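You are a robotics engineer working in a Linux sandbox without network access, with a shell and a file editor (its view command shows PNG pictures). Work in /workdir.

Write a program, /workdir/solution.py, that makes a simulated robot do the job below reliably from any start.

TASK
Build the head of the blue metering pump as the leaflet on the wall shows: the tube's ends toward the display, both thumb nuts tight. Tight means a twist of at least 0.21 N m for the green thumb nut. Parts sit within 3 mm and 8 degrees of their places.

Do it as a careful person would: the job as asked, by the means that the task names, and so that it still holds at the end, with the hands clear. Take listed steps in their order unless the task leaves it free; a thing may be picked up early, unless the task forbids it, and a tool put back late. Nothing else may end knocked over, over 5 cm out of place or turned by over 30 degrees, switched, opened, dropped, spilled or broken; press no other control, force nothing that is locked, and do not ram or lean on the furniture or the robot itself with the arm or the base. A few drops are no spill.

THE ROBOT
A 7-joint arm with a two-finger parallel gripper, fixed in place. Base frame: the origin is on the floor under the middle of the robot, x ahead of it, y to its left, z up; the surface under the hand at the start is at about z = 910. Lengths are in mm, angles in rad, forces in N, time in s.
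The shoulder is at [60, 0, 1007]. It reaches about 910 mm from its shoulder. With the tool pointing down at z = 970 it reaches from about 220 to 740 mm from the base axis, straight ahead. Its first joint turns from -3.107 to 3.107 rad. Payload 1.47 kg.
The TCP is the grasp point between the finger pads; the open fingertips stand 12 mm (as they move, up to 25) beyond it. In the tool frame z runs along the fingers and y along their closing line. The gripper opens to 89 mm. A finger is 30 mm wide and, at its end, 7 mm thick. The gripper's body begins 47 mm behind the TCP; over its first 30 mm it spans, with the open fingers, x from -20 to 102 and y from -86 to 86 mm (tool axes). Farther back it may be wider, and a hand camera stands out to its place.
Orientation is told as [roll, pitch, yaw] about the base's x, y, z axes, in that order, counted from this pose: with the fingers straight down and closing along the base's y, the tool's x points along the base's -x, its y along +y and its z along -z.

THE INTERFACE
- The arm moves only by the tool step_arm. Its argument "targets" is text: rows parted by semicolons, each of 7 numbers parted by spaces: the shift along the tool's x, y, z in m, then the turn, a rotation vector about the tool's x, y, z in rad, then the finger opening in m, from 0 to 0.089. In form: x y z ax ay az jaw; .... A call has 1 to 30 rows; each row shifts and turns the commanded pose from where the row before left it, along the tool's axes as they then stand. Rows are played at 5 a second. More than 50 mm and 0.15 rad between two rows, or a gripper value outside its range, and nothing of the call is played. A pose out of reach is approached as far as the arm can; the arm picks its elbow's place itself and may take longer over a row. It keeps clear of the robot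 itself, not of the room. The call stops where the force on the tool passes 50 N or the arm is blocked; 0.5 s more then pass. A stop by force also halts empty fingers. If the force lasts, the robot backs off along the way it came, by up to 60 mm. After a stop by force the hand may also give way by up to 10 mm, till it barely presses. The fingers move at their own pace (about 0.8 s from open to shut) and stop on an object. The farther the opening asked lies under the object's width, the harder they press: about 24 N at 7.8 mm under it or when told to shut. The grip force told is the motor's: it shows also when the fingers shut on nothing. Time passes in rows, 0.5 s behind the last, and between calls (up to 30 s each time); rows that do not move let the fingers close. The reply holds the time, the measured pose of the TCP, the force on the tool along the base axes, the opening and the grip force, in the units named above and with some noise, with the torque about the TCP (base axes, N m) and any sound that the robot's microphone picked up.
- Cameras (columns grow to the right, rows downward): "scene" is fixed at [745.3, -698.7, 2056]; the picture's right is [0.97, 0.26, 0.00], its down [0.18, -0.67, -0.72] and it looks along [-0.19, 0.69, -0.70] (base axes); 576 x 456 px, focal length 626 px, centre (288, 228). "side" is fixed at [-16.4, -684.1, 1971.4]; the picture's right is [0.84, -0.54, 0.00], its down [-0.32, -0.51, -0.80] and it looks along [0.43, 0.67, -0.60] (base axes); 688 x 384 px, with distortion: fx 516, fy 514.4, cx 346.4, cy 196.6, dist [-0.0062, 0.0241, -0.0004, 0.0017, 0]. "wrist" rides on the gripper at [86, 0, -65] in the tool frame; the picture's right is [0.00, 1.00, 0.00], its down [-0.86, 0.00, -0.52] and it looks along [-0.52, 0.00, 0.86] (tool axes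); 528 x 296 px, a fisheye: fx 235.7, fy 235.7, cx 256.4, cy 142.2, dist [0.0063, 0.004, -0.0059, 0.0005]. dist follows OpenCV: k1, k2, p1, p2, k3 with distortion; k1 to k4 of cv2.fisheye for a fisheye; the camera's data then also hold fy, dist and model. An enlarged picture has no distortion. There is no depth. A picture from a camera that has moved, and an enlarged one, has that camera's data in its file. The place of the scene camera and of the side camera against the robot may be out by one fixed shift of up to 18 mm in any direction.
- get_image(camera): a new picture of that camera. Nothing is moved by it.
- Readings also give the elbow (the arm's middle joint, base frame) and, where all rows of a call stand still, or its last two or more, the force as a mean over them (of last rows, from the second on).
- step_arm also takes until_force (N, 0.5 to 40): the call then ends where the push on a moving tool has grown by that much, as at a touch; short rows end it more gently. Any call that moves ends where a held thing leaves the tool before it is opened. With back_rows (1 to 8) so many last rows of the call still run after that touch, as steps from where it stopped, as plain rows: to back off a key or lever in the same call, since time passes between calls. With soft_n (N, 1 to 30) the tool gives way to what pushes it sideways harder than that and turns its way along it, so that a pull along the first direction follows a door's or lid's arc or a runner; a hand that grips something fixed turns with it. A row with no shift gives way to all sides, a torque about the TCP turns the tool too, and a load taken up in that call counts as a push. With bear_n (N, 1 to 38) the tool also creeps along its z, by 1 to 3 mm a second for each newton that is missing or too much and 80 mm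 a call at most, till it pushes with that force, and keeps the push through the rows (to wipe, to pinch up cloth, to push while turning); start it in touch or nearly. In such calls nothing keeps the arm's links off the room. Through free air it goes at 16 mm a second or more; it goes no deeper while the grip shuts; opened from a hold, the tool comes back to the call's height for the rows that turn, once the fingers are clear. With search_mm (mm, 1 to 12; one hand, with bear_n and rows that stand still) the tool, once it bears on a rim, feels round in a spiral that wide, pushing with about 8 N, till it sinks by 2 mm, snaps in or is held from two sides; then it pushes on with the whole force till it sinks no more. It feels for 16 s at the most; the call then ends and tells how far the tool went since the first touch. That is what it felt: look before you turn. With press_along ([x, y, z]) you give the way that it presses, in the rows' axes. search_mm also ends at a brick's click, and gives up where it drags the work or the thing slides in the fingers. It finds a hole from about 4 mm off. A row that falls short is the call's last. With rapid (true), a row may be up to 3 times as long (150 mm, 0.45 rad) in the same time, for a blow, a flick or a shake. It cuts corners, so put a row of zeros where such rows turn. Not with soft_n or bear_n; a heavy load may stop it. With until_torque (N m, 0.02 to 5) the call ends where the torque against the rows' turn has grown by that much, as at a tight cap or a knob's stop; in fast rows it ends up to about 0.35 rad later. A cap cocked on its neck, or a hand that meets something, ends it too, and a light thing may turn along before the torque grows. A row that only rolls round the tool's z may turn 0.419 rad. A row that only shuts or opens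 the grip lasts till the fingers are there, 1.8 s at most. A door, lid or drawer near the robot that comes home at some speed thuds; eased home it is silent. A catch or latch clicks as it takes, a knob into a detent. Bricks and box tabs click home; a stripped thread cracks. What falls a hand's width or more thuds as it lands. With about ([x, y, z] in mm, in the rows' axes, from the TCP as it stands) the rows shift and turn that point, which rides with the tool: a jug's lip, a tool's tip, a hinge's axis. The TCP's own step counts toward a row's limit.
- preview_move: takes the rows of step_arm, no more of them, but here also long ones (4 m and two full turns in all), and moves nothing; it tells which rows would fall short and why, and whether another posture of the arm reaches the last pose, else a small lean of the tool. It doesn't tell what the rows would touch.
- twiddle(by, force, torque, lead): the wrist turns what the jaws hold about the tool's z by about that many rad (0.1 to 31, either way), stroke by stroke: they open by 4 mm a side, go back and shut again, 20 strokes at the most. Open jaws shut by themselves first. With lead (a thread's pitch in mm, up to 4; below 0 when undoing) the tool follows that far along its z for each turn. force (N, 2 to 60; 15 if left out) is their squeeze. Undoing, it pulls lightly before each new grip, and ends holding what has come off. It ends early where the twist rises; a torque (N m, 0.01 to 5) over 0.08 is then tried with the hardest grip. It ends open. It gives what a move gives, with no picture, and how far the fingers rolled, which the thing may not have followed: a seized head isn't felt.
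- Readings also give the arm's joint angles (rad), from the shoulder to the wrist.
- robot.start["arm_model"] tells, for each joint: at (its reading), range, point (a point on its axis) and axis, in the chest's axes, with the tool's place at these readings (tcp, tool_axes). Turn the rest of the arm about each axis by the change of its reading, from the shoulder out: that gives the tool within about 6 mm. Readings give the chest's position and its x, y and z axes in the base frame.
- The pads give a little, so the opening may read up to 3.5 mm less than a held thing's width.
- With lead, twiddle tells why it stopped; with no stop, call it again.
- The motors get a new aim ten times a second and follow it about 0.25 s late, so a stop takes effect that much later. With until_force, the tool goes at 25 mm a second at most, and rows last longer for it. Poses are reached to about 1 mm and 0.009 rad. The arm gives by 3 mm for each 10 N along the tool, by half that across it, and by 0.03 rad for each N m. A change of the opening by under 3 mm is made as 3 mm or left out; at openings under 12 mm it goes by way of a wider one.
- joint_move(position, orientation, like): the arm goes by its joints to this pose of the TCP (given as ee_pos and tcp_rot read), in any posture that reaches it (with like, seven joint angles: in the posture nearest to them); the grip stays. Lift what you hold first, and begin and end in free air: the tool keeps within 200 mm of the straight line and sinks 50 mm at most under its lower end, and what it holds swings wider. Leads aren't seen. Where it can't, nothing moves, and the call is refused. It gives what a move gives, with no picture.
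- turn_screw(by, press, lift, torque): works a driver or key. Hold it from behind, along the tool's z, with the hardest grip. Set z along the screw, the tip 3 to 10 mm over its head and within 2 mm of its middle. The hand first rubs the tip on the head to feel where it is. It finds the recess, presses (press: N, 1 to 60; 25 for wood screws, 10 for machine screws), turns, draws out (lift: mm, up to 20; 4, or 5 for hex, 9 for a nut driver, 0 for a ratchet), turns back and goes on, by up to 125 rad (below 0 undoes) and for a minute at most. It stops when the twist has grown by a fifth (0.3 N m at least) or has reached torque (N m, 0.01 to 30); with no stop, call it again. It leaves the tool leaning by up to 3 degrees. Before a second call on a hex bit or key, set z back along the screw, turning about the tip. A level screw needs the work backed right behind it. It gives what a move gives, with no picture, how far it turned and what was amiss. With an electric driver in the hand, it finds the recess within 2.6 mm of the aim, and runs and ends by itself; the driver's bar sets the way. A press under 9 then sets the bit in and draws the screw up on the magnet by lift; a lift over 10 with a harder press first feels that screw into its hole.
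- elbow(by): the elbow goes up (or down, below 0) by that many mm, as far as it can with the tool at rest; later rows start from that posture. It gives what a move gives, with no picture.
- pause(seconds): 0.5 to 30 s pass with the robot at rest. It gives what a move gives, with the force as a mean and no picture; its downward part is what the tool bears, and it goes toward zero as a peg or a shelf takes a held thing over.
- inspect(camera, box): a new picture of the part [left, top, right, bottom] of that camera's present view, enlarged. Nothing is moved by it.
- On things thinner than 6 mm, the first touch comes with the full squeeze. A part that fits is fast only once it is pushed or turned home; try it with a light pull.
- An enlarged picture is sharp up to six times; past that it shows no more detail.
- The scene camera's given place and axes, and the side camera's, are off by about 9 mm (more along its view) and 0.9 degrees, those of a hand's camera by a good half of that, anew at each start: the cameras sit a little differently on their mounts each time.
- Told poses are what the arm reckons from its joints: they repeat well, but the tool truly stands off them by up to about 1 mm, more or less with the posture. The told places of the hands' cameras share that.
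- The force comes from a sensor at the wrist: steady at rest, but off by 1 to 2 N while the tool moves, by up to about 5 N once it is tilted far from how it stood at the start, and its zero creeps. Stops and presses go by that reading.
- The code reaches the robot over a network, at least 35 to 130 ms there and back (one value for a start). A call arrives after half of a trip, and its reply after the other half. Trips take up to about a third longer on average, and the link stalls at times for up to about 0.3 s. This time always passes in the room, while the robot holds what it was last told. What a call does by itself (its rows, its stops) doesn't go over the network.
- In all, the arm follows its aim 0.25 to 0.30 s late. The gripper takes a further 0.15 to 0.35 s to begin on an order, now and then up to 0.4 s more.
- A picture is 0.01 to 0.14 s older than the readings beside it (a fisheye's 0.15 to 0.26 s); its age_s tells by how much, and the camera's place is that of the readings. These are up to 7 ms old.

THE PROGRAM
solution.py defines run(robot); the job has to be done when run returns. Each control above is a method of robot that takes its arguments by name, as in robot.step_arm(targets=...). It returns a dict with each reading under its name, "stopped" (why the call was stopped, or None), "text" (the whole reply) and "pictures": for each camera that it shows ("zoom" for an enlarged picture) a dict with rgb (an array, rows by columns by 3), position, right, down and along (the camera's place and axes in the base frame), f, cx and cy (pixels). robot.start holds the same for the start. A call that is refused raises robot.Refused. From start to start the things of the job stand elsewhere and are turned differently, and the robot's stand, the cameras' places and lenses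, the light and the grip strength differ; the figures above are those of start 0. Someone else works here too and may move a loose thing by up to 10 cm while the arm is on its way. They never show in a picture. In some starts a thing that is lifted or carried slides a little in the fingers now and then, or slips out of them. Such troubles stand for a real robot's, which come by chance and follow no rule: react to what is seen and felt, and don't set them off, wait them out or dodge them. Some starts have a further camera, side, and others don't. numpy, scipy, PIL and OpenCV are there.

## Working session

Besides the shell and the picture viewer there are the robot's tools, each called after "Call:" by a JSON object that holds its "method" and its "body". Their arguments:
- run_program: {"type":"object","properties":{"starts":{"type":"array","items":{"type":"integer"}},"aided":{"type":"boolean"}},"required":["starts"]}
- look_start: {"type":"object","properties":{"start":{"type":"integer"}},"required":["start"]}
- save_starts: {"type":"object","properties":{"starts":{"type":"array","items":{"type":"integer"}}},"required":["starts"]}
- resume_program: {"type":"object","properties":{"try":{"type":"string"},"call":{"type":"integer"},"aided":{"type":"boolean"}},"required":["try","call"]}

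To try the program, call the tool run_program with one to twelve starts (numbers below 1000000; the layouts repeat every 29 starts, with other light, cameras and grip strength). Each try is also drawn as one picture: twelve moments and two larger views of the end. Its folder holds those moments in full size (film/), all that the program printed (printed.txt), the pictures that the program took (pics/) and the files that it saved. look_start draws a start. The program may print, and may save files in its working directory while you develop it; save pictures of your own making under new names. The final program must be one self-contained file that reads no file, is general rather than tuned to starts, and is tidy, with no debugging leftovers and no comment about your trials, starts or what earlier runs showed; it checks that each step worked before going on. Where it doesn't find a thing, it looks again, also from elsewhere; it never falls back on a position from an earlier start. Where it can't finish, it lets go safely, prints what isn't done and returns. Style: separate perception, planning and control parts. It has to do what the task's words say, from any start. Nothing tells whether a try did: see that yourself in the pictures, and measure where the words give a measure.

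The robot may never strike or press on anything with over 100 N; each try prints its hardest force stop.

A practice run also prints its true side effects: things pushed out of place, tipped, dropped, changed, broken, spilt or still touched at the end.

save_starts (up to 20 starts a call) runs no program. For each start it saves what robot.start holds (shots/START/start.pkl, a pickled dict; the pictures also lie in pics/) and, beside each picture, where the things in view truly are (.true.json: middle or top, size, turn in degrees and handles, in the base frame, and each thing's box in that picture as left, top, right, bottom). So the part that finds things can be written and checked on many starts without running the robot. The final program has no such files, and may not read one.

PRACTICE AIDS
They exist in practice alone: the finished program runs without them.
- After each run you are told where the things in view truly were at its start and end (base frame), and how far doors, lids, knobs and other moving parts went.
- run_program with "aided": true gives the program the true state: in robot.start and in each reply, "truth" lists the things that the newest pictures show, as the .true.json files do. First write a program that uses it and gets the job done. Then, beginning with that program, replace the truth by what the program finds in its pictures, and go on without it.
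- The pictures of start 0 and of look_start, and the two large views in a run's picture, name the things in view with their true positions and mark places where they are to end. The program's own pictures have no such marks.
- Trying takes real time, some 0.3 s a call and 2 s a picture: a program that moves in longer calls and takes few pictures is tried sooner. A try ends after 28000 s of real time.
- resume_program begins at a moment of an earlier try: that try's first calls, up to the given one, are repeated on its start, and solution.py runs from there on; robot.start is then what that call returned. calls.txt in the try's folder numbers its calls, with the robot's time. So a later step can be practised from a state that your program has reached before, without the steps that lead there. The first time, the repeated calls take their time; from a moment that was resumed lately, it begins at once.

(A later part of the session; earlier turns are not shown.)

```bash
cd /workdir; cat src/50_plan.py
```

```text
# ==================================================================================================
# Planning
# ==================================================================================================

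AMPLE = 15.0                # room beyond which more is of no use
SPREAD, RELEASE = 12.0, 8.0     # opening beyond a part's width, to take it and to let it go
HOVER = 14.0                # how high a part is brought over its shaft, pin or studs


def turn_between(start, start_winding, goal):
    """The change of yaw from one pose to another, the way round that the last joint allows."""
    return winding(goal) - start_winding + wrap(azimuth(goal[:3, 3]) - azimuth(start[:3, 3]))


def trace(start, start_winding, stations, step):
    """Closely spaced poses through the stations."""
    poses, wound = [], start_winding
    for goal in stations:
        shift = goal[:3, 3] - start[:3, 3]
        turn, tip = turn_between(start, wound, goal), slant_of(goal) - slant_of(start)
        count = np.ceil(max(np.linalg.norm(shift) / step, np.linalg.norm([turn, *tip]) / 0.12, 1))
        for share in np.arange(1, count + 1) / count:
            poses.append(frame(start[:3, 3] + share * shift, yaw_of(start) + share * turn,
                               *slant_of(start) + share * tip))
        start, wound = goal, winding(goal)
    return poses


def facing_out(position, lean, wound=0.0):
    """The hand at a position, with the camera on the side away from the robot unless wound."""
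    return frame(position, azimuth(position) + PI + wound, lean)


def lookout_stations():
    """Poses from which the camera sweeps the whole bench."""
    return [facing_out(SHOULDER + apply(frame(yaw=bearing), (320, 0, 240)), 0.7)
            for bearing in (0.0, 0.7, -0.7)]


def survey_stations(pump, attempt):
    """Poses high over the bench from which the camera sees all round the pump, from many sides."""
    out = outward(pump)
    left = np.cross((0, 0, 1), out)
    middle = pump + (0, 0, 260) + apply(frame(yaw=2.4 * attempt), (min(10 * attempt, 25), 0, 0))
    return [within_reach(facing_out(middle + ahead * out + aside * left, lean))
            for ahead, aside, lean in ((-200, 0, 0.65), (-230, -20, 0.2), (-190, -170, 0.25),
                                       (-60, -200, 0.4), (-50, -130, 0.9), (20, 0, 0.8),
                                       (-50, 130, 0.9), (-70, 130, 0.35), (-200, 140, 0.4))]


def calibration_stations(pump):
    return [within_reach(facing_out(pump + [0, 0, 145] - 25 * outward(pump), 0.0, wound))
            for wound in (-1.9, 0.0, 1.9)]


def clearance(pose, boxes, points):
    """How far boxes that ride with a pose stay off the points; AMPLE at most."""
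    points = apply(inverse(pose), points)
    near = ((points > boxes.min(axis=(0, 1)) - AMPLE) & (points < boxes.max(axis=(0, 1)) + AMPLE))
    return box_distance(points[near.all(axis=1)], boxes).min(initial=AMPLE)


def merit(hand, opening, points, lift=35.0):
    """The room round the hand in this pose, less what is awkward about it and lifting from it."""
    wound, spare = abs(winding(hand)), headroom(hand) - lift
    twisted = wound + 100 * max(wound - 2.7, 0)
    strained = 0.2 * max(55 - spare, 0) + 2 * max(-spare, 0)
    folded = 0.3 * max(300 - np.linalg.norm(stretch(hand)), 0)
    straight = 80 * max(0.45 - wrist_bend(hand), 0)
    room = clearance(hand, hand_boxes(opening), points)
    return room - 2 * max(4 - room, 0) - twisted - strained - folded - straight


def rate_grips(scene, part, grips, tried):
    """For each (grip, penalty): its merit for taking this part, which should stay in view.

    Grips that are like the poses already tried in vain count for less.
    """
    kind, level = part.kind, part.level
    points, body = scene.obstacles(level, but=part), apply(inverse(scene.pump), part.solid[::5])
    ratings = []
    for grip, penalty in grips:
        hand = part.pose @ grip
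        hidden = screened(apply(inverse(scene.pump) @ hand, CAMERA), body, HOUSING_BOX).mean()
        sunk = max(level + SKIM - 0.8 - tip_height(hand, kind.width), 0)
        repeated = sum(max(1 - distance(hand, pose) / 60, 0) for pose in tried)
        penalty += 12 * hidden + 100 * sunk + 20 * repeated
        ratings.append(merit(hand, kind.width + SPREAD, points) - penalty)
    return np.array(ratings)


def plan_transfer(scene, part, seat, tried):
    """The best grip on a loose part, and the turn of its seat (pump's frame) that goes with it."""
    kind = part.kind
    points = scene.obstacles(scene.pump[2, 3] + kind.floor, but=part)
    count = kind.turns or 12
    seats = [seat @ frame(yaw=2 * PI * k / count) for k in range(count)]
    ratings, lift = rate_grips(scene, part, kind.grips, tried), kind.entry + HOVER - seat[2, 3]

    def rating(index, seat):
        start, goal = (pose @ kind.grips[index][0] for pose in (part.pose, scene.pump @ seat))
        return (ratings[index] + merit(goal, kind.width + RELEASE, points, lift)
                - 2 * abs(turn_between(start, winding(start), goal)))

    index, seat = max(product(np.argsort(-ratings)[:400 // count], seats), key=lambda plan: rating(*plan))
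    return kind.grips[index][0], seat


def next_tilts(part):
    """The tilts that take a toppled part a quarter turn at most toward standing."""
    if part.tilt > 0.75 * PI:
        return [PI / 2]
    return [0, PI] if len(part.kind.drums) == 1 else [0]


def handlings(part, goals):
    """Ways to take a round part as it lies and to set it down at one of these tilts.

    Each is a grip, a penalty and the hand's pose over the spot where it lets go. The part turns
    as the hand changes its lean; what is left of the turn, it does itself as it settles.
    """
    kind = part.kind
    _, bottom, top = kind.drums[-1]
    band = [(0, 0, z) for z in np.arange(bottom + 0.5, top)]
    spins = [0] if part.turns else np.arange(12) * PI / 6
    ways = []
    for goal, facing, lean, aside in product(goals, (-1, 1), LEANS, range(-12, 13, 2)):
        hand = grip_on(aside, 0, (facing < 0) * PI, lean, kind.width, SKIM)
        held = inverse(hand) @ rested(kind.drums, part.tilt)
        x, _, z = apply(held, band).T
        hold = ((np.abs(x) < 14) & (z > 0.5 - finger_reach(kind.width))).sum()
        wanted = lean + facing * (goal - part.tilt)
        left = wanted - np.clip(wanted, LEANS[0], LEANS[-1])
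        if hold >= 4 and abs(left) < 0.35:
            landing = rested(kind.drums, goal - facing * left) @ inverse(held)
            drop = max(SKIM - tip_height(landing, kind.width), 0)
            penalty = drop + 20 * abs(left) + 1.5 * max(11 - hold, 0) + 3 * abs(lean - 0.1)
            ways += [(frame(yaw=spin) @ inverse(held), penalty, raised(landing, drop))
                     for spin in spins]
    return sorted(ways, key=lambda way: way[1])


def plan_righting(scene, part, tried):
    """A grip on a toppled part, and the hand's pose for setting it down a step nearer upright.

    Where there is no room for the grip that turns it, it is only carried to where there is.
    """
    def best(ways):
        ratings = rate_grips(scene, part, [way[:2] for way in ways], tried)
        return ratings.max() + ways[0][1], ways[ratings.argmax()]

    turnings = handlings(part, next_tilts(part))
    rating, (grip, _, landing) = best(turnings)
    hands = [landing]
    if rating < 0:
        _, (grip, _, landing) = best(handlings(part, [part.tilt]))
        hands = [landing, rested(part.kind.drums, part.tilt) @ turnings[0][0]]

    points, opening = scene.obstacles(scene.bench, but=part), part.kind.width + SPREAD
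    spots = [frame(place, yaw) for place in (*scene.clearings, part.spot[:3, 3])
             for yaw in np.arange(12) * PI / 6]
    spot = max(spots, key=lambda spot: min(merit(spot @ hand, opening, points) for hand in hands)
               - 0.01 * gap(spot, part.pose))
    return grip, spot @ landing


def backed_off(hand, height):
    """The hand drawn up in the plane of its pads, which so pass what lies between them."""
    closing = hand[:3, 1]
    return frame(height * ((0, 0, 1) - closing[2] * closing)) @ hand


def climb(hand, level):
    """Stations from a pose to a level over it: straight up, then inward where the reach ends."""
    top = within_reach(raised(hand, max(level - hand[2, 3], 0)))
    return [raised(hand, np.clip(headroom(hand) - 5, 0, top[2, 3] - hand[2, 3])), top]


def approaches(scene, start, goal):
    """Stations from which a held part, already turned, may cover the last stretch to its goal.

    Onto the pump it comes from the front or the back, which is the short way and between the studs.
    """
    ways = [((start - goal)[:3, 3] * min(120 / (gap(start, goal) + 1e-6), 1), 25)]
    if gap(goal, scene.pump) < 80 < gap(start, scene.pump):
        ways += [(side * 120 * scene.pump[:3, 0], 0) for side in (-1, 1)]
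    return [([frame(way) @ goal, goal], penalty) for way, penalty in ways]


def plan_route(scene, start, start_winding, goal, opening, held):
    """Stations up, across and down to the goal, and the least room along them.

    A held part is carried no higher than the things on the way ask, so that it cannot fall far.
    """
    things, boxes = scene.things(), hand_boxes(opening)
    everything = np.vstack([things, scene.walls])

    def room(hand):
        free = clearance(hand, boxes, everything)
        return min(free, clearance(hand @ held.pose, held.kind.boxes, things)) if held else free

    def lowest_free(hand):
        top = min(hand[2, 3] + headroom(hand) - 5, scene.bench + 290)
        enough = max(room(goal) - 1, 6) if held and gap(hand, goal) < 80 else AMPLE
        best = (-np.inf, None)
        for height in np.arange(min(floor, top), top + 1, 10):
            free = room(raised(hand, height - hand[2, 3]))
            if free > best[0] + 1:
                best = (free, height)
            if free >= enough:
                break
        return best[1]

    def arched(stations, inward):
        path = [start, *trace(start, start_winding, stations, 20)]
        bulge = inward * np.sin(np.linspace(0, PI, len(path)))
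        path = [frame(-by * outward(hand[:3, 3])) @ hand for by, hand in zip(bulge, path)]
        needed = ndimage.maximum_filter1d([lowest_free(hand) for hand in path], 3)
        needed[[0, -1]] = np.maximum(needed[[0, -1]], (start[2, 3], goal[2, 3]))
        heights = np.minimum(np.maximum.accumulate(needed),
                             np.maximum.accumulate(needed[::-1])[::-1])
        return [raised(hand, min(height - hand[2, 3], headroom(hand) - 3))
                for hand, height in zip(path, heights)]

    floor = goal[2, 3] - (goal[2, 3] - scene.bench - (68 if held else 165)) // 10 * 10
    routes = []
    for inward in (0, 60, 120, 180):
        for stations, penalty in approaches(scene, start, goal) if held else [([goal], 0)]:
            path = arched(stations, inward)
            free = min(room(hand) for hand in path)
            lack = max(min(room(path[0]), room(path[-1]), 12) - 2 - free, 0)
            cost = 30 * lack + penalty + max(hand[2, 3] for hand in path) + len(path)
            routes.append((cost, lack, [*path, goal], free))
        _, lack, route, free = min(routes, key=lambda entry: entry[0])
        if not lack:
            break
    return route, free


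def pinched(part, grip):
    """Where a part (hand frame) comes to sit once the pads have centred and squared it."""
    pose = inverse(grip)
    pose[[0, 2], 3] += apply(part.pose, grip[:3, 3])[[0, 2]]
    return Part(part.kind, pose)
```

```bash
cd /workdir; cat src/70_job.py
```

```text
class Assembler:
    """Carries out the leaflet's steps, checking each one and looking afresh after a setback."""

    def __init__(self, robot):
        self.arm = Arm(robot)
        self.scene = None
        self.overview = []      # the close views of the pump from the last survey, while they hold
        self.fitted = []        # parts at their seats, in the pump's frame
        self.held = None        # the part in the fingers, in the hand frame
        self.origin = None      # the hand's pose when it took that part
        self.tried = []         # the hand's poses for the grips tried during this step

    def build(self):
        """Goes through the steps until all are done or one of them has failed too often."""
        setbacks = 0
        while len(self.fitted) < len(STEPS) and setbacks < PATIENCE:
            step = STEPS[len(self.fitted)]
            try:
                if setbacks:
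                    self.let_go()
                if setbacks or self.scene is None:
                    self.survey(setbacks)
                self.install(step)
                setbacks, self.tried = 0, []
            except Setback as setback:
                print(f"{step.kind.name}: {setback}")
                setbacks += 1

    def leave(self):
        """Takes the hand clear of the work and reports how far that has come."""
        try:
            self.let_go()
        except Setback as setback:
            print(f"Could not put the part back: {setback}")
            self.arm.grip(FULL_OPENING)
        undone = [step.kind.name for step in STEPS[len(self.fitted):]]
        print(f"Not done: {', '.join(undone)}." if undone else "The pump head is built.")

    # ---- moving about ----

    def holding(self):
        return abs(self.arm.width - self.held.kind.width) < 3.5

    def go(self, *stations, **options):
        stop = self.arm.move(*stations, **options)
        if self.held and not self.holding():
            raise Setback("it slipped out of the fingers")
        if stop:
            raise Setback("the hand was stopped on its way")

    def travel(self, goal):
        arm = self.arm
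        route, room = plan_route(self.scene, arm.aim, arm.winding, goal, arm.width, self.held)
        if room < -2:
            raise Setback("there is no free way for the hand")
        self.go(*route, step=30.0, **({"until_force": 8} if room < 5 else {}))

    def set_down(self, hand):
        """Lets go of the held part with the hand in this pose, or where it touches just before."""
        self.travel(raised(hand, 25))
        self.arm.move(hand, step=3.0, until_force=4)
        self.arm.grip(self.held.kind.width + SPREAD)
        self.held = None

    def let_go(self):
        """Puts back what is held and draws the hand up."""
        if self.held and self.holding():
            self.set_down(self.origin)
        self.held = None
        self.arm.move(*climb(self.arm.aim, BENCH_HEIGHT + 300))

    # ---- looking round ----

    def pump_spots(self):
        """Where the pump may be: where it just was, then going by one picture after another."""
        height = BENCH_HEIGHT + PLATE_HEIGHT
        if self.scene:
            yield self.scene.pump[:3, 3]
        yield from spot_pump(self.arm.picture("scene"), height)
        for station in lookout_stations():
            self.go(station)
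            for camera in ("wrist", "scene"):
                yield from spot_pump(self.arm.picture(camera), height)

    def search_pump(self):
        for spot in self.pump_spots():
            self.go(within_reach(facing_out(spot + [0, 0, 260] - 130 * outward(spot), 0.6)))
            pump = find_plate(self.arm.close_up(spot, 200), spot, 110, self.fitted)
            if pump is not None:
                return pump
        raise Setback("the pump was not found")

    def survey(self, attempt):
        """Finds the pump, the parts and what is in the way; each attempt looks from elsewhere."""
        arm = self.arm
        arm.jaw = FULL_OPENING
        arm.raise_elbow()
        pump = self.search_pump()
        wide, close = [], []
        for station in survey_stations(pump[:3, 3], attempt):
            self.go(station)
            wide.append(arm.picture())
            close.append(arm.close_up(pump[:3, 3], 110))
        for station in calibration_stations(pump[:3, 3]):
            self.go(station)
            close.append(arm.close_up(pump[:3, 3], 100))
        arm.mount, pump = calibrate(close, pump, self.fitted)
        for view in wide + close:
            view.mount = arm.mount
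        self.scene = map_bench(wide, face_the_display(close, pump), self.fitted)
        self.overview = close

    def look_at(self, part, margin):
        view = self.arm.close_up(part.middle, part.kind.radius + margin)
        return view.behind(pump=self.scene.pump)

    def check_seat(self, seat, height):
        seated = find_seated([self.look_at(seat.moved(self.scene.pump), 20)], self.scene.pump,
                             seat, height)
        if seated is None:
            raise Setback("it is not seen at its seat")
        return seated

    # ---- one part ----

    def install(self, step):
        """Brings a part to its seat, unless the last survey shows that it is there already."""
        kind, overview, self.overview = step.kind, self.overview, []
        seat = step.moved(self.fitted[0].pose) if kind is ROLLER else step
        sights = (find_seated(overview, self.scene.pump, seat, height)
                  for height in np.arange(0, kind.thread + 1, 3))
        seated = next(filter(None, sights), None)
        if seated is None:
            part = self.choose(seat, overview)
            grip, goal = self.reach_for(part, seat)
            self.grasp(part, grip)
            if part.toppled:
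                self.set_down(goal)
                raise Setback("it had toppled, so it was turned first")
            self.insert(Part(kind, goal))
            seated = self.check_seat(seat, kind.thread)
        if kind.thread:
            self.tighten(seat)
            seated = self.check_seat(seat, 0)
        self.fitted.append(seated)

    def choose(self, seat, overview):
        """The loose part to take next; one that has dropped onto the pump comes first."""
        scene, kind = self.scene, seat.kind
        parts = [part for part in scene.loose if part.kind is kind]
        wanted = sum(step.kind is kind for step in STEPS[len(self.fitted):])
        if overview and len(parts) < wanted:
            stray = (find_stray(overview, scene.pump, self.fitted, seat) if kind.drums
                     else find_askew(overview, scene.pump, seat))
            if stray is not None:
                scene.loose.append(stray)
                return stray
        if not parts:
            raise Setback("none was found")
        return min(parts, key=lambda part: (part.toppled, gap(part.pose, scene.pump)))

    def reach_for(self, part, seat):
        """Brings the open hand over a part and finds it again from there.

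        Returns the grip and its goal: the seat's pose, or where to let go of a toppled part.
        """
        self.arm.grip(part.kind.width + SPREAD)
        self.arm.raise_elbow()
        tried = self.tried
        for _ in range(4):
            grip, goal = (plan_righting(self.scene, part, tried) if part.toppled
                          else plan_transfer(self.scene, part, seat.pose, tried))
            hand = part.pose @ grip
            self.tried = [*tried, hand]
            self.travel(backed_off(hand, min(part.kind.height + 30, headroom(hand) - 3)))
            found, agreement = find_again(self.look_at(part, 38), part)
            if agreement < 0.55:
                raise Setback("it is no longer where it lay")
            part.pose, part.askew = found.pose, found.askew
            if distance(hand, part.pose @ grip) < 6:
                return grip, goal
        raise Setback("it does not lie still")

    def grasp(self, part, grip):
        """Goes down round a part, makes sure that it is between the fingers, and closes them."""
        arm, hand = self.arm, part.pose @ grip
        self.go(backed_off(hand, arm.aim[2, 3] - hand[2, 3] - 4))
        arm.move(hand, step=5.0, until_force=6)
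        if arm.pose[2, 3] - hand[2, 3] > 2.5:
            raise Setback("the fingers met something beside it")
        found, agreement = refine([self.look_at(part, 15)], part, level_doubt(part, 1.5, 0.01))
        if agreement < 0.45:
            raise Setback("it is not between the fingers")
        arm.grip(part.kind.width - 10)
        self.origin = arm.pose
        self.held = pinched(found.moved(inverse(arm.pose)), grip)
        self.scene.loose.remove(part)
        if not self.holding():
            arm.grip(part.kind.width + SPREAD)
            self.held = None
            raise Setback("the fingers did not close on it")

    def line_up(self, seat):
        """Looks at the plate and at the held part; gives the hand's pose with that at its seat."""
        arm, scene = self.arm, self.scene
        parts = [self.held.moved(arm.pose), *[part.moved(scene.pump) for part in self.fitted]]
        view = arm.close_up(apply(scene.pump, (0, 0, 10)), 105).behind(parts)
        pump, agreement = fit([view], PLATE, scene.pump, (2, 2, 0.3, 1e-3, 1e-3, 0.01))
        if agreement < 0.55:
            raise Setback("the pump is not where it was")
        scene.pump = pump
        self.held, agreement = find_in_hand(self.look_at(parts[0], 18), self.held)
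        if agreement < 0.45:
            raise Setback("it is not seen in the fingers")
        return pump @ seat.pose @ inverse(self.held.pose)

    def insert(self, seat):
        """Puts the held part onto its shaft, pin or studs, and lets go of it there."""
        arm, kind = self.arm, seat.kind
        entry = kind.entry - seat.pose[2, 3]
        seated = self.scene.pump @ seat.pose @ inverse(self.held.pose)
        left = arm.aim[2, 3] - seated[2, 3]
        if left < entry and distance(arm.aim, raised(seated, left)) < 8:    # it dropped part way on
            arm.move(raised(seated, left), until_force=8)
        else:
            self.travel(raised(seated, entry + HOVER))
            seated = self.line_up(seat)
            for height in (7, 5, 3):
                self.go(raised(seated, entry + height))
        self.lower(seated)
        arm.grip(kind.width + RELEASE)
        self.held = None
        self.go(*climb(arm.aim, seated[2, 3] - seat.pose[2, 3] + STUD_HEIGHT + 18))

    def lower(self, seated):
        """Slides the held part down toward this pose of the hand, as far as the fingers can go."""
        arm, kind = self.arm, self.held.kind
        short = max(self.scene.pump[2, 3] + kind.floor + 1.2 - tip_height(seated, kind.width), 0)
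        end = max(short, kind.thread - 2)
        for _ in range(4):
            left = arm.aim[2, 3] - seated[2, 3]
            heights = [*np.arange(left - 1, max(left - 9, end), -1), *np.arange(left - 9, end, -4)]
            arm.follow([raised(arm.aim, height - left) for height in (*heights, end, end)],
                       until_force=5)
            if not self.holding():
                raise Setback("it slipped out of the fingers")
            if gap(arm.pose, seated) > 5:
                raise Setback("it has slid off beside its seat")
            if arm.pose[2, 3] - seated[2, 3] < max(short, kind.thread) + 2.5:
                return
            arm.feel_for_hole()
        raise Setback("it does not go on")

    def tighten(self, nut):
        arm = self.arm
        arm.grip(NUT.width + SPREAD)
        centre = apply(self.scene.pump @ nut.pose, (0, 0, NUT.thread + 4 + finger_reach(NUT.width)))
        hand = facing_out(centre, 0.0)
        self.travel(within_reach(raised(hand, 35)))
        self.go(hand, step=5.0, until_force=6)
        twist = arm.screw_down(TIGHTENING)
        self.go(within_reach(raised(arm.aim, 30)))
        if twist < 1.15 * TIGHT:
            raise Setback("it does not come tight")


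def run(robot):
    assembler = Assembler(robot)
    try:
        assembler.build()
    finally:
        assembler.leave()
```

```bash
cd /workdir; cat src/00_head.py src/10_geometry.py src/20_robot_model.py src/30_parts.py
```

```text
"""Builds the head of the metering pump: rotor, four rollers, cassette, cover, two thumb nuts.

Lengths are in mm, angles in rad. Poses are 4 x 4 matrices in the base frame. The hand frame is
the tool frame turned over: z runs up the wrist, y along the closing line, the camera sits at -x.
"""
import re
from copy import copy
from dataclasses import dataclass, replace
from itertools import product

import cv2
import numpy as np
from scipy import ndimage
from scipy.spatial.transform import Rotation

PI = np.pi
PATIENCE = 9                # setbacks in a row after which a step is given up


class Setback(Exception):
    """A step did not work; looking again and repeating it may help."""


# ==================================================================================================
# Geometry
# ==================================================================================================

def frame(position=(0, 0, 0), yaw=0.0, lean=0.0, roll=0.0):
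    """The pose that is turned by yaw about z, rolled about its own x and leant about its own y."""
    pose = np.eye(4)
    pose[:3, :3] = Rotation.from_euler("ZXY", [yaw, roll, lean]).as_matrix()
    pose[:3, 3] = position
    return pose


def nudge(change):
    """The pose given by a shift and a rotation vector."""
    pose = frame(change[:3])
    pose[:3, :3] = Rotation.from_rotvec(change[3:6]).as_matrix()
    return pose


def change_of(pose):
    return np.r_[pose[:3, 3], Rotation.from_matrix(pose[:3, :3]).as_rotvec()]


def yaw_of(pose):
    return np.arctan2(-pose[0, 1], pose[1, 1])


def slant_of(pose):
    """Its lean and its roll."""
    return np.array([np.arctan2(-pose[2, 0], pose[2, 2]), np.arcsin(np.clip(pose[2, 1], -1, 1))])


def raised(pose, height):
    return frame((0, 0, height)) @ pose


def apply(pose, points):
    return np.asarray(points) @ pose[:3, :3].T + pose[:3, 3]


def inverse(pose):
    return np.linalg.inv(pose)


def wrap(angle, period=2 * PI):
    return (angle + period / 2) % period - period / 2


def gap(a, b):
    """Level distance between two poses."""
    return np.linalg.norm(a[:2, 3] - b[:2, 3])


def distance(a, b):
    """How far apart two poses are, with a turn counted by the way it makes 60 mm off its axis."""
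    return np.linalg.norm(change_of(inverse(a) @ b) * (1, 1, 1, 60, 60, 60))


def box_distance(points, boxes):
    """Distance from each point to the nearest box (lower corner, upper corner); < 0 inside."""
    nearest = np.full(len(points), np.inf)
    for low, high in boxes:
        out = np.maximum(low - points, points - high)
        away = np.linalg.norm(np.maximum(out, 0), axis=1) + np.minimum(out.max(axis=1), 0)
        nearest = np.minimum(nearest, away)
    return nearest


def screened(eye, points, boxes):
    """Which points are hidden from the eye by one of the boxes."""
    hidden = np.zeros(len(points), bool)
    sight = points - eye + 1e-9
    for low, high in boxes:
        a, b = (low - eye) / sight, (high - eye) / sight
        enter, leave = np.minimum(a, b).max(axis=1), np.maximum(a, b).min(axis=1)
        hidden |= (enter < leave) & (enter < 1) & (leave > 0)
    return hidden


def pierces(eye, points, radius, bottom, top):
    """Which lines of sight through the points pass through a drum about the z axis."""
    sight = points - eye + 1e-9
    ends = (np.array([bottom, top]) - eye[2]) / sight[:, 2:]
    nearest = -(sight[:, :2] @ eye[:2]) / (sight[:, :2] ** 2).sum(axis=1)
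    nearest = np.clip(nearest, ends.min(axis=1), ends.max(axis=1))
    return np.linalg.norm(eye[:2] + nearest[:, None] * sight[:, :2], axis=1) < radius


# ==================================================================================================
# The robot's build
# ==================================================================================================

TOOL_IN_HAND = np.diag([-1.0, 1.0, -1.0, 1.0])
SHOULDER = np.array([60.0, 0.0, 1007.0])
UPPER_ARM, FOREARM, FOREARM_KINK = 297.7, 351.2, 0.22
ARM_SPAN = 642.0            # shoulder to wrist centre, with the elbow not quite straight
WRIST_LENGTH, WRIST_OFFSET = 246.8, 76.0
FULL_OPENING = 89.0
CAMERA = (-86.0, 0.0, 65.0)
PALM = np.array([(-42, -52, 42), (38, 52, 150)])
LEANS = np.linspace(-0.55, 0.75, 14)    # within these the hand's body stays off the bench
SKIM = 1.5                  # how closely the fingertips may come to a surface


def finger_reach(opening):
    """How far the fingertips stand beyond the TCP."""
    return np.interp(opening, [19, 28, 40, 56, 70, 89], [25.3, 25.2, 24.3, 22, 19, 12.5])


def tip_height(hand, opening):
    """Height of the fingertips' lowest corner."""
    outer = opening / 2 + 7
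    corners = list(product((-15, 15), (-outer, outer), [-finger_reach(opening)]))
    return apply(hand, corners)[:, 2].min()


def finger_boxes(opening):
    half, tip = opening / 2, -finger_reach(opening)
    boxes = []
    for depth, outer, low, high in ((16, half + 8, tip, tip + 11),
                                    (16, half + 16, tip + 11, tip + 42),
                                    (18, half + 37, tip + 42, tip + 62),
                                    (18, 57 + 0.36 * opening, tip + 62, 75)):
        boxes += [[(-depth, half, low), (depth, outer, high)],
                  [(-depth, -outer, low), (depth, -half, high)]]
    return np.array(boxes)


def hand_boxes(opening):
    """Fingers, body, motor, camera and wrist, in the hand frame."""
    return np.concatenate([finger_boxes(opening), [PALM,
                                                   [(30, -18, 75), (58, 18, 128)],
                                                   [(-112, -16, 47), (-38, 16, 130)],
                                                   [(-50, -50, 150), (50, 50, 290)]]])


def azimuth(position):
    return np.arctan2(position[1] - SHOULDER[1], position[0] - SHOULDER[0])


def outward(position):
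    return np.array([np.cos(azimuth(position)), np.sin(azimuth(position)), 0.0])


def stretch(hand):
    """The way from the shoulder to the wrist's centre."""
    up, out = hand[:3, 2], outward(hand[:3, 3])
    across = out - up * (out @ up)
    across /= np.linalg.norm(across)
    return hand[:3, 3] + WRIST_LENGTH * up - WRIST_OFFSET * across - SHOULDER


def headroom(hand):
    """How far this pose of the hand can be raised within the arm's reach; < 0 if out of reach."""
    x, y, z = stretch(hand)
    return np.sqrt(max(ARM_SPAN ** 2 - x ** 2 - y ** 2, 0.0)) - z


def within_reach(hand):
    """The pose, drawn toward the robot if it lies beyond the arm's reach."""
    for _ in range(60):
        if headroom(hand) >= 5:
            break
        hand = frame(-5 * outward(hand[:3, 3])) @ hand
    return hand


def wrist_bend(hand):
    """The sine of the angle by which the hand points down from the forearm, with the elbow up."""
    way = stretch(hand)
    span = np.clip(np.linalg.norm(way), 100, ARM_SPAN)
    corner = np.arccos((span ** 2 + FOREARM ** 2 - UPPER_ARM ** 2) / (2 * span * FOREARM))
    dip = corner + FOREARM_KINK - np.arctan2(way[2], np.hypot(way[0], way[1]))
    return frame(yaw=np.arctan2(way[1], way[0]), lean=dip)[:3, 2] @ hand[:3, 2]


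def winding(hand):
    """The hand's yaw against the arm's plane; the last joint is in mid range where this is 0."""
    return wrap(yaw_of(hand) - azimuth(hand[:3, 3]) - PI)


# ==================================================================================================
# The pump and its parts
# ==================================================================================================
# A part's frame is at the middle of its underside. The pump's frame is at the middle of its top
# plate, with the display toward -x. An outline is an array of rows (point, tangent, tone): the
# tone, a weighting of red, green and blue, is higher to the left of the tangent, seen from above.

EITHER, LIGHT = (0, 0, 0), (0.33, 0.33, 0.33)
RED, GREEN, BLUE = (1, -0.5, -0.3), (-0.55, 1, -0.45), (0, 0, 1)
YELLOW, STEEL = (1, 0, -1), (1, 0, -0.4)


def arc(x, y, z, radius, count, tone, start=0.0, end=2 * PI):
    angles = start + (end - start) * (np.arange(count) + 0.5) / count
    way = np.sign(end - start)
    return np.array([[x + radius * np.cos(a), y + radius * np.sin(a), z,
                      -way * np.sin(a), way * np.cos(a), 0, *tone] for a in angles])


def hole(x, y, z, radius, count, tone):
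    return arc(x, y, z, radius, count, tone, 2 * PI, 0.0)


def lines(corners, z, spacing, tone):
    rows = []
    for a, b in zip(np.array(corners, float), np.array(corners[1:], float)):
        length = np.linalg.norm(b - a)
        for share in np.linspace(0.1, 0.9, max(int(length / spacing), 2)):
            rows.append([*(a + share * (b - a)), z, *(b - a) / length, 0, *tone])
    return np.array(rows)


def rectangle(x, y):
    return [(-x, -y), (x, -y), (x, y), (-x, y), (-x, -y)]


def placed(outline, pose):
    tangents = outline[:, 3:6] @ pose[:3, :3].T
    return np.hstack([apply(pose, outline[:, :3]), tangents, outline[:, 6:]])


def flat(*pieces):
    """The outline of a part that is known by its top face, the same for every eye."""
    outline = np.vstack(pieces)
    return lambda eye: outline


def turned(drums, bore, tone, bore_tone):
    """The outline of a bored stack of drums (radius, bottom, top), for an eye in its frame."""
    def outline(eye):
        near, away = np.arctan2(eye[1], eye[0]), np.hypot(eye[0], eye[1])
        pieces = []
        for radius, bottom, top in drums:
            pieces += [arc(0, 0, z, radius - 0.2, int(16 + 2.6 * radius), tone)
                       for z in (bottom + 0.4, top - 0.4)]
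            if away - radius > 0.15 * abs(eye[2]):
                pieces += [[radius * np.cos(a), radius * np.sin(a), z, 0, 0, 1, *tone]
                           for a in near + np.arccos(radius / away) * np.array([-1, 1])
                           for z in np.arange(bottom + 2, top - 1, 2.0)]
        rows = np.vstack(pieces)
        for radius, bottom, top in drums:
            rows = rows[~pierces(eye, rows[:, :3], radius - 0.22, bottom + 0.42, top - 0.42)]
        height = drums[-1][2]
        leftward = np.cross(eye - rows[:, :3], rows[:, 3:6])
        inward = [0, 0, height / 2] - rows[:, :3]
        rows[:, 3:6] *= np.sign((leftward * inward).sum(axis=1, keepdims=True))
        if eye[2] - height > 0.3 * away:
            return np.vstack([rows, hole(0, 0, height - 0.25, bore, 20, bore_tone)])
        if -eye[2] > 0.3 * away:
            return np.vstack([rows, arc(0, 0, 0.25, bore, 20, bore_tone)])
        return rows
    return outline


def rested(drums, tilt):
    """The pose of a stack of drums that rests at this tilt with its middle over the origin."""
    lowest = min(z * np.cos(tilt) - radius * abs(np.sin(tilt))
                 for radius, *ends in drums for z in ends)
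    return frame((-drums[-1][2] / 2 * np.sin(tilt), 0, -lowest), 0, tilt)


def extrude(tops, floor=0.0):
    """Points that fill the columns from the given points down to the floor."""
    tops = np.reshape(tops, (-1, 3))
    drops = np.arange(0, tops[:, 2].max(initial=floor) - floor + 8, 8)
    points = np.vstack([tops - (0, 0, drop) for drop in drops])
    return np.maximum(points[points[:, 2] > floor - 6], (-np.inf, -np.inf, floor))


def grip_on(x, y, yaw, lean, width, tip):
    """The hand with its pads round (x, y) and the lowest corner of its fingertips at height tip."""
    tips = frame((x, y, tip + 15 * abs(np.sin(lean))), yaw, lean)
    return tips @ frame((0, 0, finger_reach(width)))


def grips_round(width, tip, leans):
    """Grips across a round part from every side, with penalties for leaning and for going aside."""
    return [(frame(yaw=yaw) @ grip_on(aside, 0, 0, lean, width, max(tip - 8 * lean, SKIM)),
             25 * lean + 0.7 * abs(aside))
            for yaw, lean, aside in product(np.arange(24) * PI / 12, leans, (0, -8, 8))]


def cassette_grips():
    """Grips across either end block; one that leans inward keeps back from the arc."""
    return [(grip_on((62.5 + max(-20 * lean, 0)) * side, -5, (facing > 0) * PI,
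                     -lean * side * facing, 34, 12 - 10 * abs(lean)),
             25 * abs(lean) + 8 * (facing != side) + 5 * (lean < 0))
            for side, facing, lean in product((-1, 1), (-1, 1), (-0.3, -0.15, 0, 0.15, 0.3, 0.45))]


def cover_grips():
    """Grips across its width. It is so thin that the hand may also roll, to reach farther."""
    depths = [(-3, 0), (SKIM, 0), (-5.5, -0.2), (-5.5, 0.2)]
    return [(frame((0, 0, 3), roll=roll) @ grip_on(x, 0, yaw, lean, 56, tip - 3 - 15 * abs(lean)),
             25 * abs(lean) + 0.25 * abs(x) + 2 * abs(tip + 3) + 50 * abs(roll))
            for x, yaw, lean, (tip, roll) in product(range(-48, 49, 12), (0, PI),
                                                     np.linspace(-0.3, 0.6, 7), depths)]


@dataclass(eq=False)
class Kind:
    name: str
    outline: callable       # gives it for an eye in the part's frame
    size: tuple             # of its footprint, long side first
    shows: callable         # tells from (light, red, green, blue) of the bench map where it may lie
    width: float            # between the pads
    grips: list             # (hand pose in the part's frame, penalty)
    turns: int              # how many turns about z leave it the same; 0 if it is round
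    entry: float            # height over the plate of the shaft, pin or studs that take it
    floor: float            # height over the plate of what lies under the fingers at its seat
    lies: tuple = (np.eye(4),)      # the poses in which it may lie over a spot of the bench
    drums: tuple = ()       # of a small round part, which may topple
    thread: float = 0.0     # how far over its seat it comes to bear on a thread
    extras: tuple = ()      # points of its body beyond the outline
    boxes: tuple = ()       # that hold its body, where one box round it would be too coarse

    def __post_init__(self):
        top = self.outline(np.array([0, 0, 1e3]))[:, :3]
        self.height = np.ceil(top[:, 2].max())
        self.radius = np.linalg.norm(top[:, :2], axis=1).max()
        self.solid = extrude(np.vstack([top, *self.extras]))
        self.boxes = np.array(self.boxes or [(self.solid.min(axis=0) * (1, 1, 0), top.max(axis=0))])


BENCH_HEIGHT = 910.0        # roughly; the pump's plate tells it exactly
PLATE_HEIGHT = 68.0         # over the bench
HOUSING = (62.5, 75.0)
HOUSING_BOX = np.array([[(-61, -73.5, -PLATE_HEIGHT), (61, 73.5, -3)]])
STUDS, STUD_HEIGHT, SHAFT_HEIGHT = (-53.0, 53.0), 54.0, 16.0
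PINS = [(22 * np.cos(k * PI / 2), 22 * np.sin(k * PI / 2)) for k in range(4)]
PLATE = lines(rectangle(55.7, 68.7), -0.35, 4.0, STEEL)
PUMP_SOLID = np.vstack([extrude(lines(rectangle(*HOUSING), 0, 5, EITHER)[:, :3], -PLATE_HEIGHT),
                        *[extrude(arc(0, y, STUD_HEIGHT, 3, 6, EITHER)[:, :3]) for y in STUDS],
                        extrude(arc(0, 0, SHAFT_HEIGHT, 7, 10, EITHER)[:, :3]),
                        [(x, y, 0) for x, y in product(range(-60, 61, 15), range(-75, 76, 15))]])
BLOCK = [(39.5, 0), (39.5, -22), (64, -22), (64, 12), (47, 12)]
ROLLER_DRUMS, NUT_DRUMS = [(9.55, 0, 18)], [(8, 0, 6), (14.25, 6, 16)]

ROTOR = Kind(
    "rotor", flat(arc(0, 0, 10, 27, 60, YELLOW), lines(rectangle(5.4, 5.4)[::-1], 10, 1.5, YELLOW),
                  *[arc(x, y, 28, 1.85, 10, BLUE) for x, y in PINS]),
    (54, 54), lambda light, red, green, blue: (green > 0.98) & (blue < 0.75) & (red > 1.15),
    width=54, grips=grips_round(54, SKIM, (0, 0.12)), turns=4, entry=SHAFT_HEIGHT, floor=0)
ROLLER = Kind(
    "roller", turned(ROLLER_DRUMS, 3.35, EITHER, LIGHT),
    (19, 19), lambda light, red, green, blue: (light > 1.55) & (abs(red - blue) < 0.25),
    width=19, grips=grips_round(19, 8, (0, 0.15, 0.3)), turns=0, entry=28, floor=28,
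    lies=[rested(ROLLER_DRUMS, tilt) for tilt in (0, PI / 2)], drums=ROLLER_DRUMS)
CASSETTE = Kind(
    "cassette", flat(arc(0, 0, 30, 48, 24, RED, 0.35, PI - 0.35),
                     arc(0, 0, 30, 39.5, 24, RED, PI, 0),
                     lines(BLOCK, 30, 3.5, RED),
                     lines([(-x, y) for x, y in BLOCK[::-1]], 30, 3.5, RED),
                     *[hole(x, 0, 30, 3.6, 14, RED) for x in STUDS]),
    (128, 70), lambda light, red, green, blue: (red > 1.25) & (green < 0.93),
    width=34, grips=cassette_grips(), turns=1, entry=STUD_HEIGHT, floor=0,
    extras=[(x, y, 24) for x, y in product((-36, 36), (-30, -38, -46))],
    boxes=[((-64, -22, 0), (-32, 12, 30)), ((32, -22, 0), (64, 12, 30)),
           ((-47, 12, 0), (47, 30, 30)), ((-37, 30, 0), (37, 48, 30)),
           ((-40, -46, 14), (-32, -22, 24)), ((32, -46, 14), (40, -22, 24))])
COVER = Kind(
    "cover", flat(lines(rectangle(64, 28), 6, 3.0, EITHER),
                  *[hole(x, 0, 6, 3.6, 10, EITHER) for x in STUDS]),
    (128, 56), lambda light, red, green, blue: (light > 1.3) & (red < 0.985) & (blue < 1.15),
    width=56, grips=cover_grips(), turns=2, entry=STUD_HEIGHT, floor=30,
    lies=(frame((0, 0, 18)), frame()))
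NUT = Kind(
    "thumb nut", turned(NUT_DRUMS, 3.35, GREEN, GREEN),
    (28, 14), lambda light, red, green, blue: (green > 1.17) & (red < 0.9),
    width=28, grips=grips_round(28, 4, (0, 0.15, 0.3, 0.45)), turns=0, entry=STUD_HEIGHT, floor=36,
    lies=[rested(NUT_DRUMS, tilt) for tilt in (0, PI / 4, PI / 2, PI)], drums=NUT_DRUMS, thread=6.5)
KINDS = (ROTOR, ROLLER, CASSETTE, COVER, NUT)


@dataclass(eq=False)
class Part:
    kind: Kind
    pose: np.ndarray
    level: float = 0.0      # for a loose part: the height of the bench or face that it lies on
    askew: bool = False     # whether it has come to rest on other things, at any height and slant

    @property
    def middle(self):
        return apply(self.pose, (0, 0, self.kind.height / 2))

    @property
    def tilt(self):
        return np.arccos(np.clip(self.pose[2, 2], -1, 1))

    @property
    def toppled(self):
        return self.tilt > 0.1 and not self.askew

    @property
    def turns(self):
        """How many turns about the vertical leave it the same as it lies; 0 if all do."""
        if np.sin(self.tilt) < 0.3:
            return self.kind.turns
        return 2 if len(self.kind.drums) == 1 else 1

    @property
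    def spot(self):
        """The pose on its level over which it lies."""
        x, y, _ = self.middle if self.kind.drums else self.pose[:3, 3]
        return frame((x, y, self.level), yaw_of(self.pose))

    @property
    def solid(self):
        return apply(self.pose, self.kind.solid)

    def distance_to(self, point):
        return box_distance(apply(inverse(self.pose), [point]), self.kind.boxes)[0]

    def moved(self, motion):
        return replace(self, pose=motion @ self.pose)

    def outline(self, eye):
        return placed(self.kind.outline(apply(inverse(self.pose), eye)), self.pose)


# The leaflet's steps, each with its seat: a roller's in the rotor's frame, the rest in the pump's.
# The cassette's arc goes to the back, which brings the tube's ends toward the display.
STEPS = [Part(ROTOR, frame()),
         *[Part(ROLLER, frame((x, y, 10))) for x, y in PINS],
         Part(CASSETTE, frame(yaw=-PI / 2)),
         Part(COVER, frame((0, 0, 30), PI / 2)),
         *[Part(NUT, frame((0, y, 36))) for y in STUDS]]
THREAD_PITCH = 1.0
TIGHT, TIGHTENING = 0.21, 0.3       # N m: the least that counts, and what is aimed for
```

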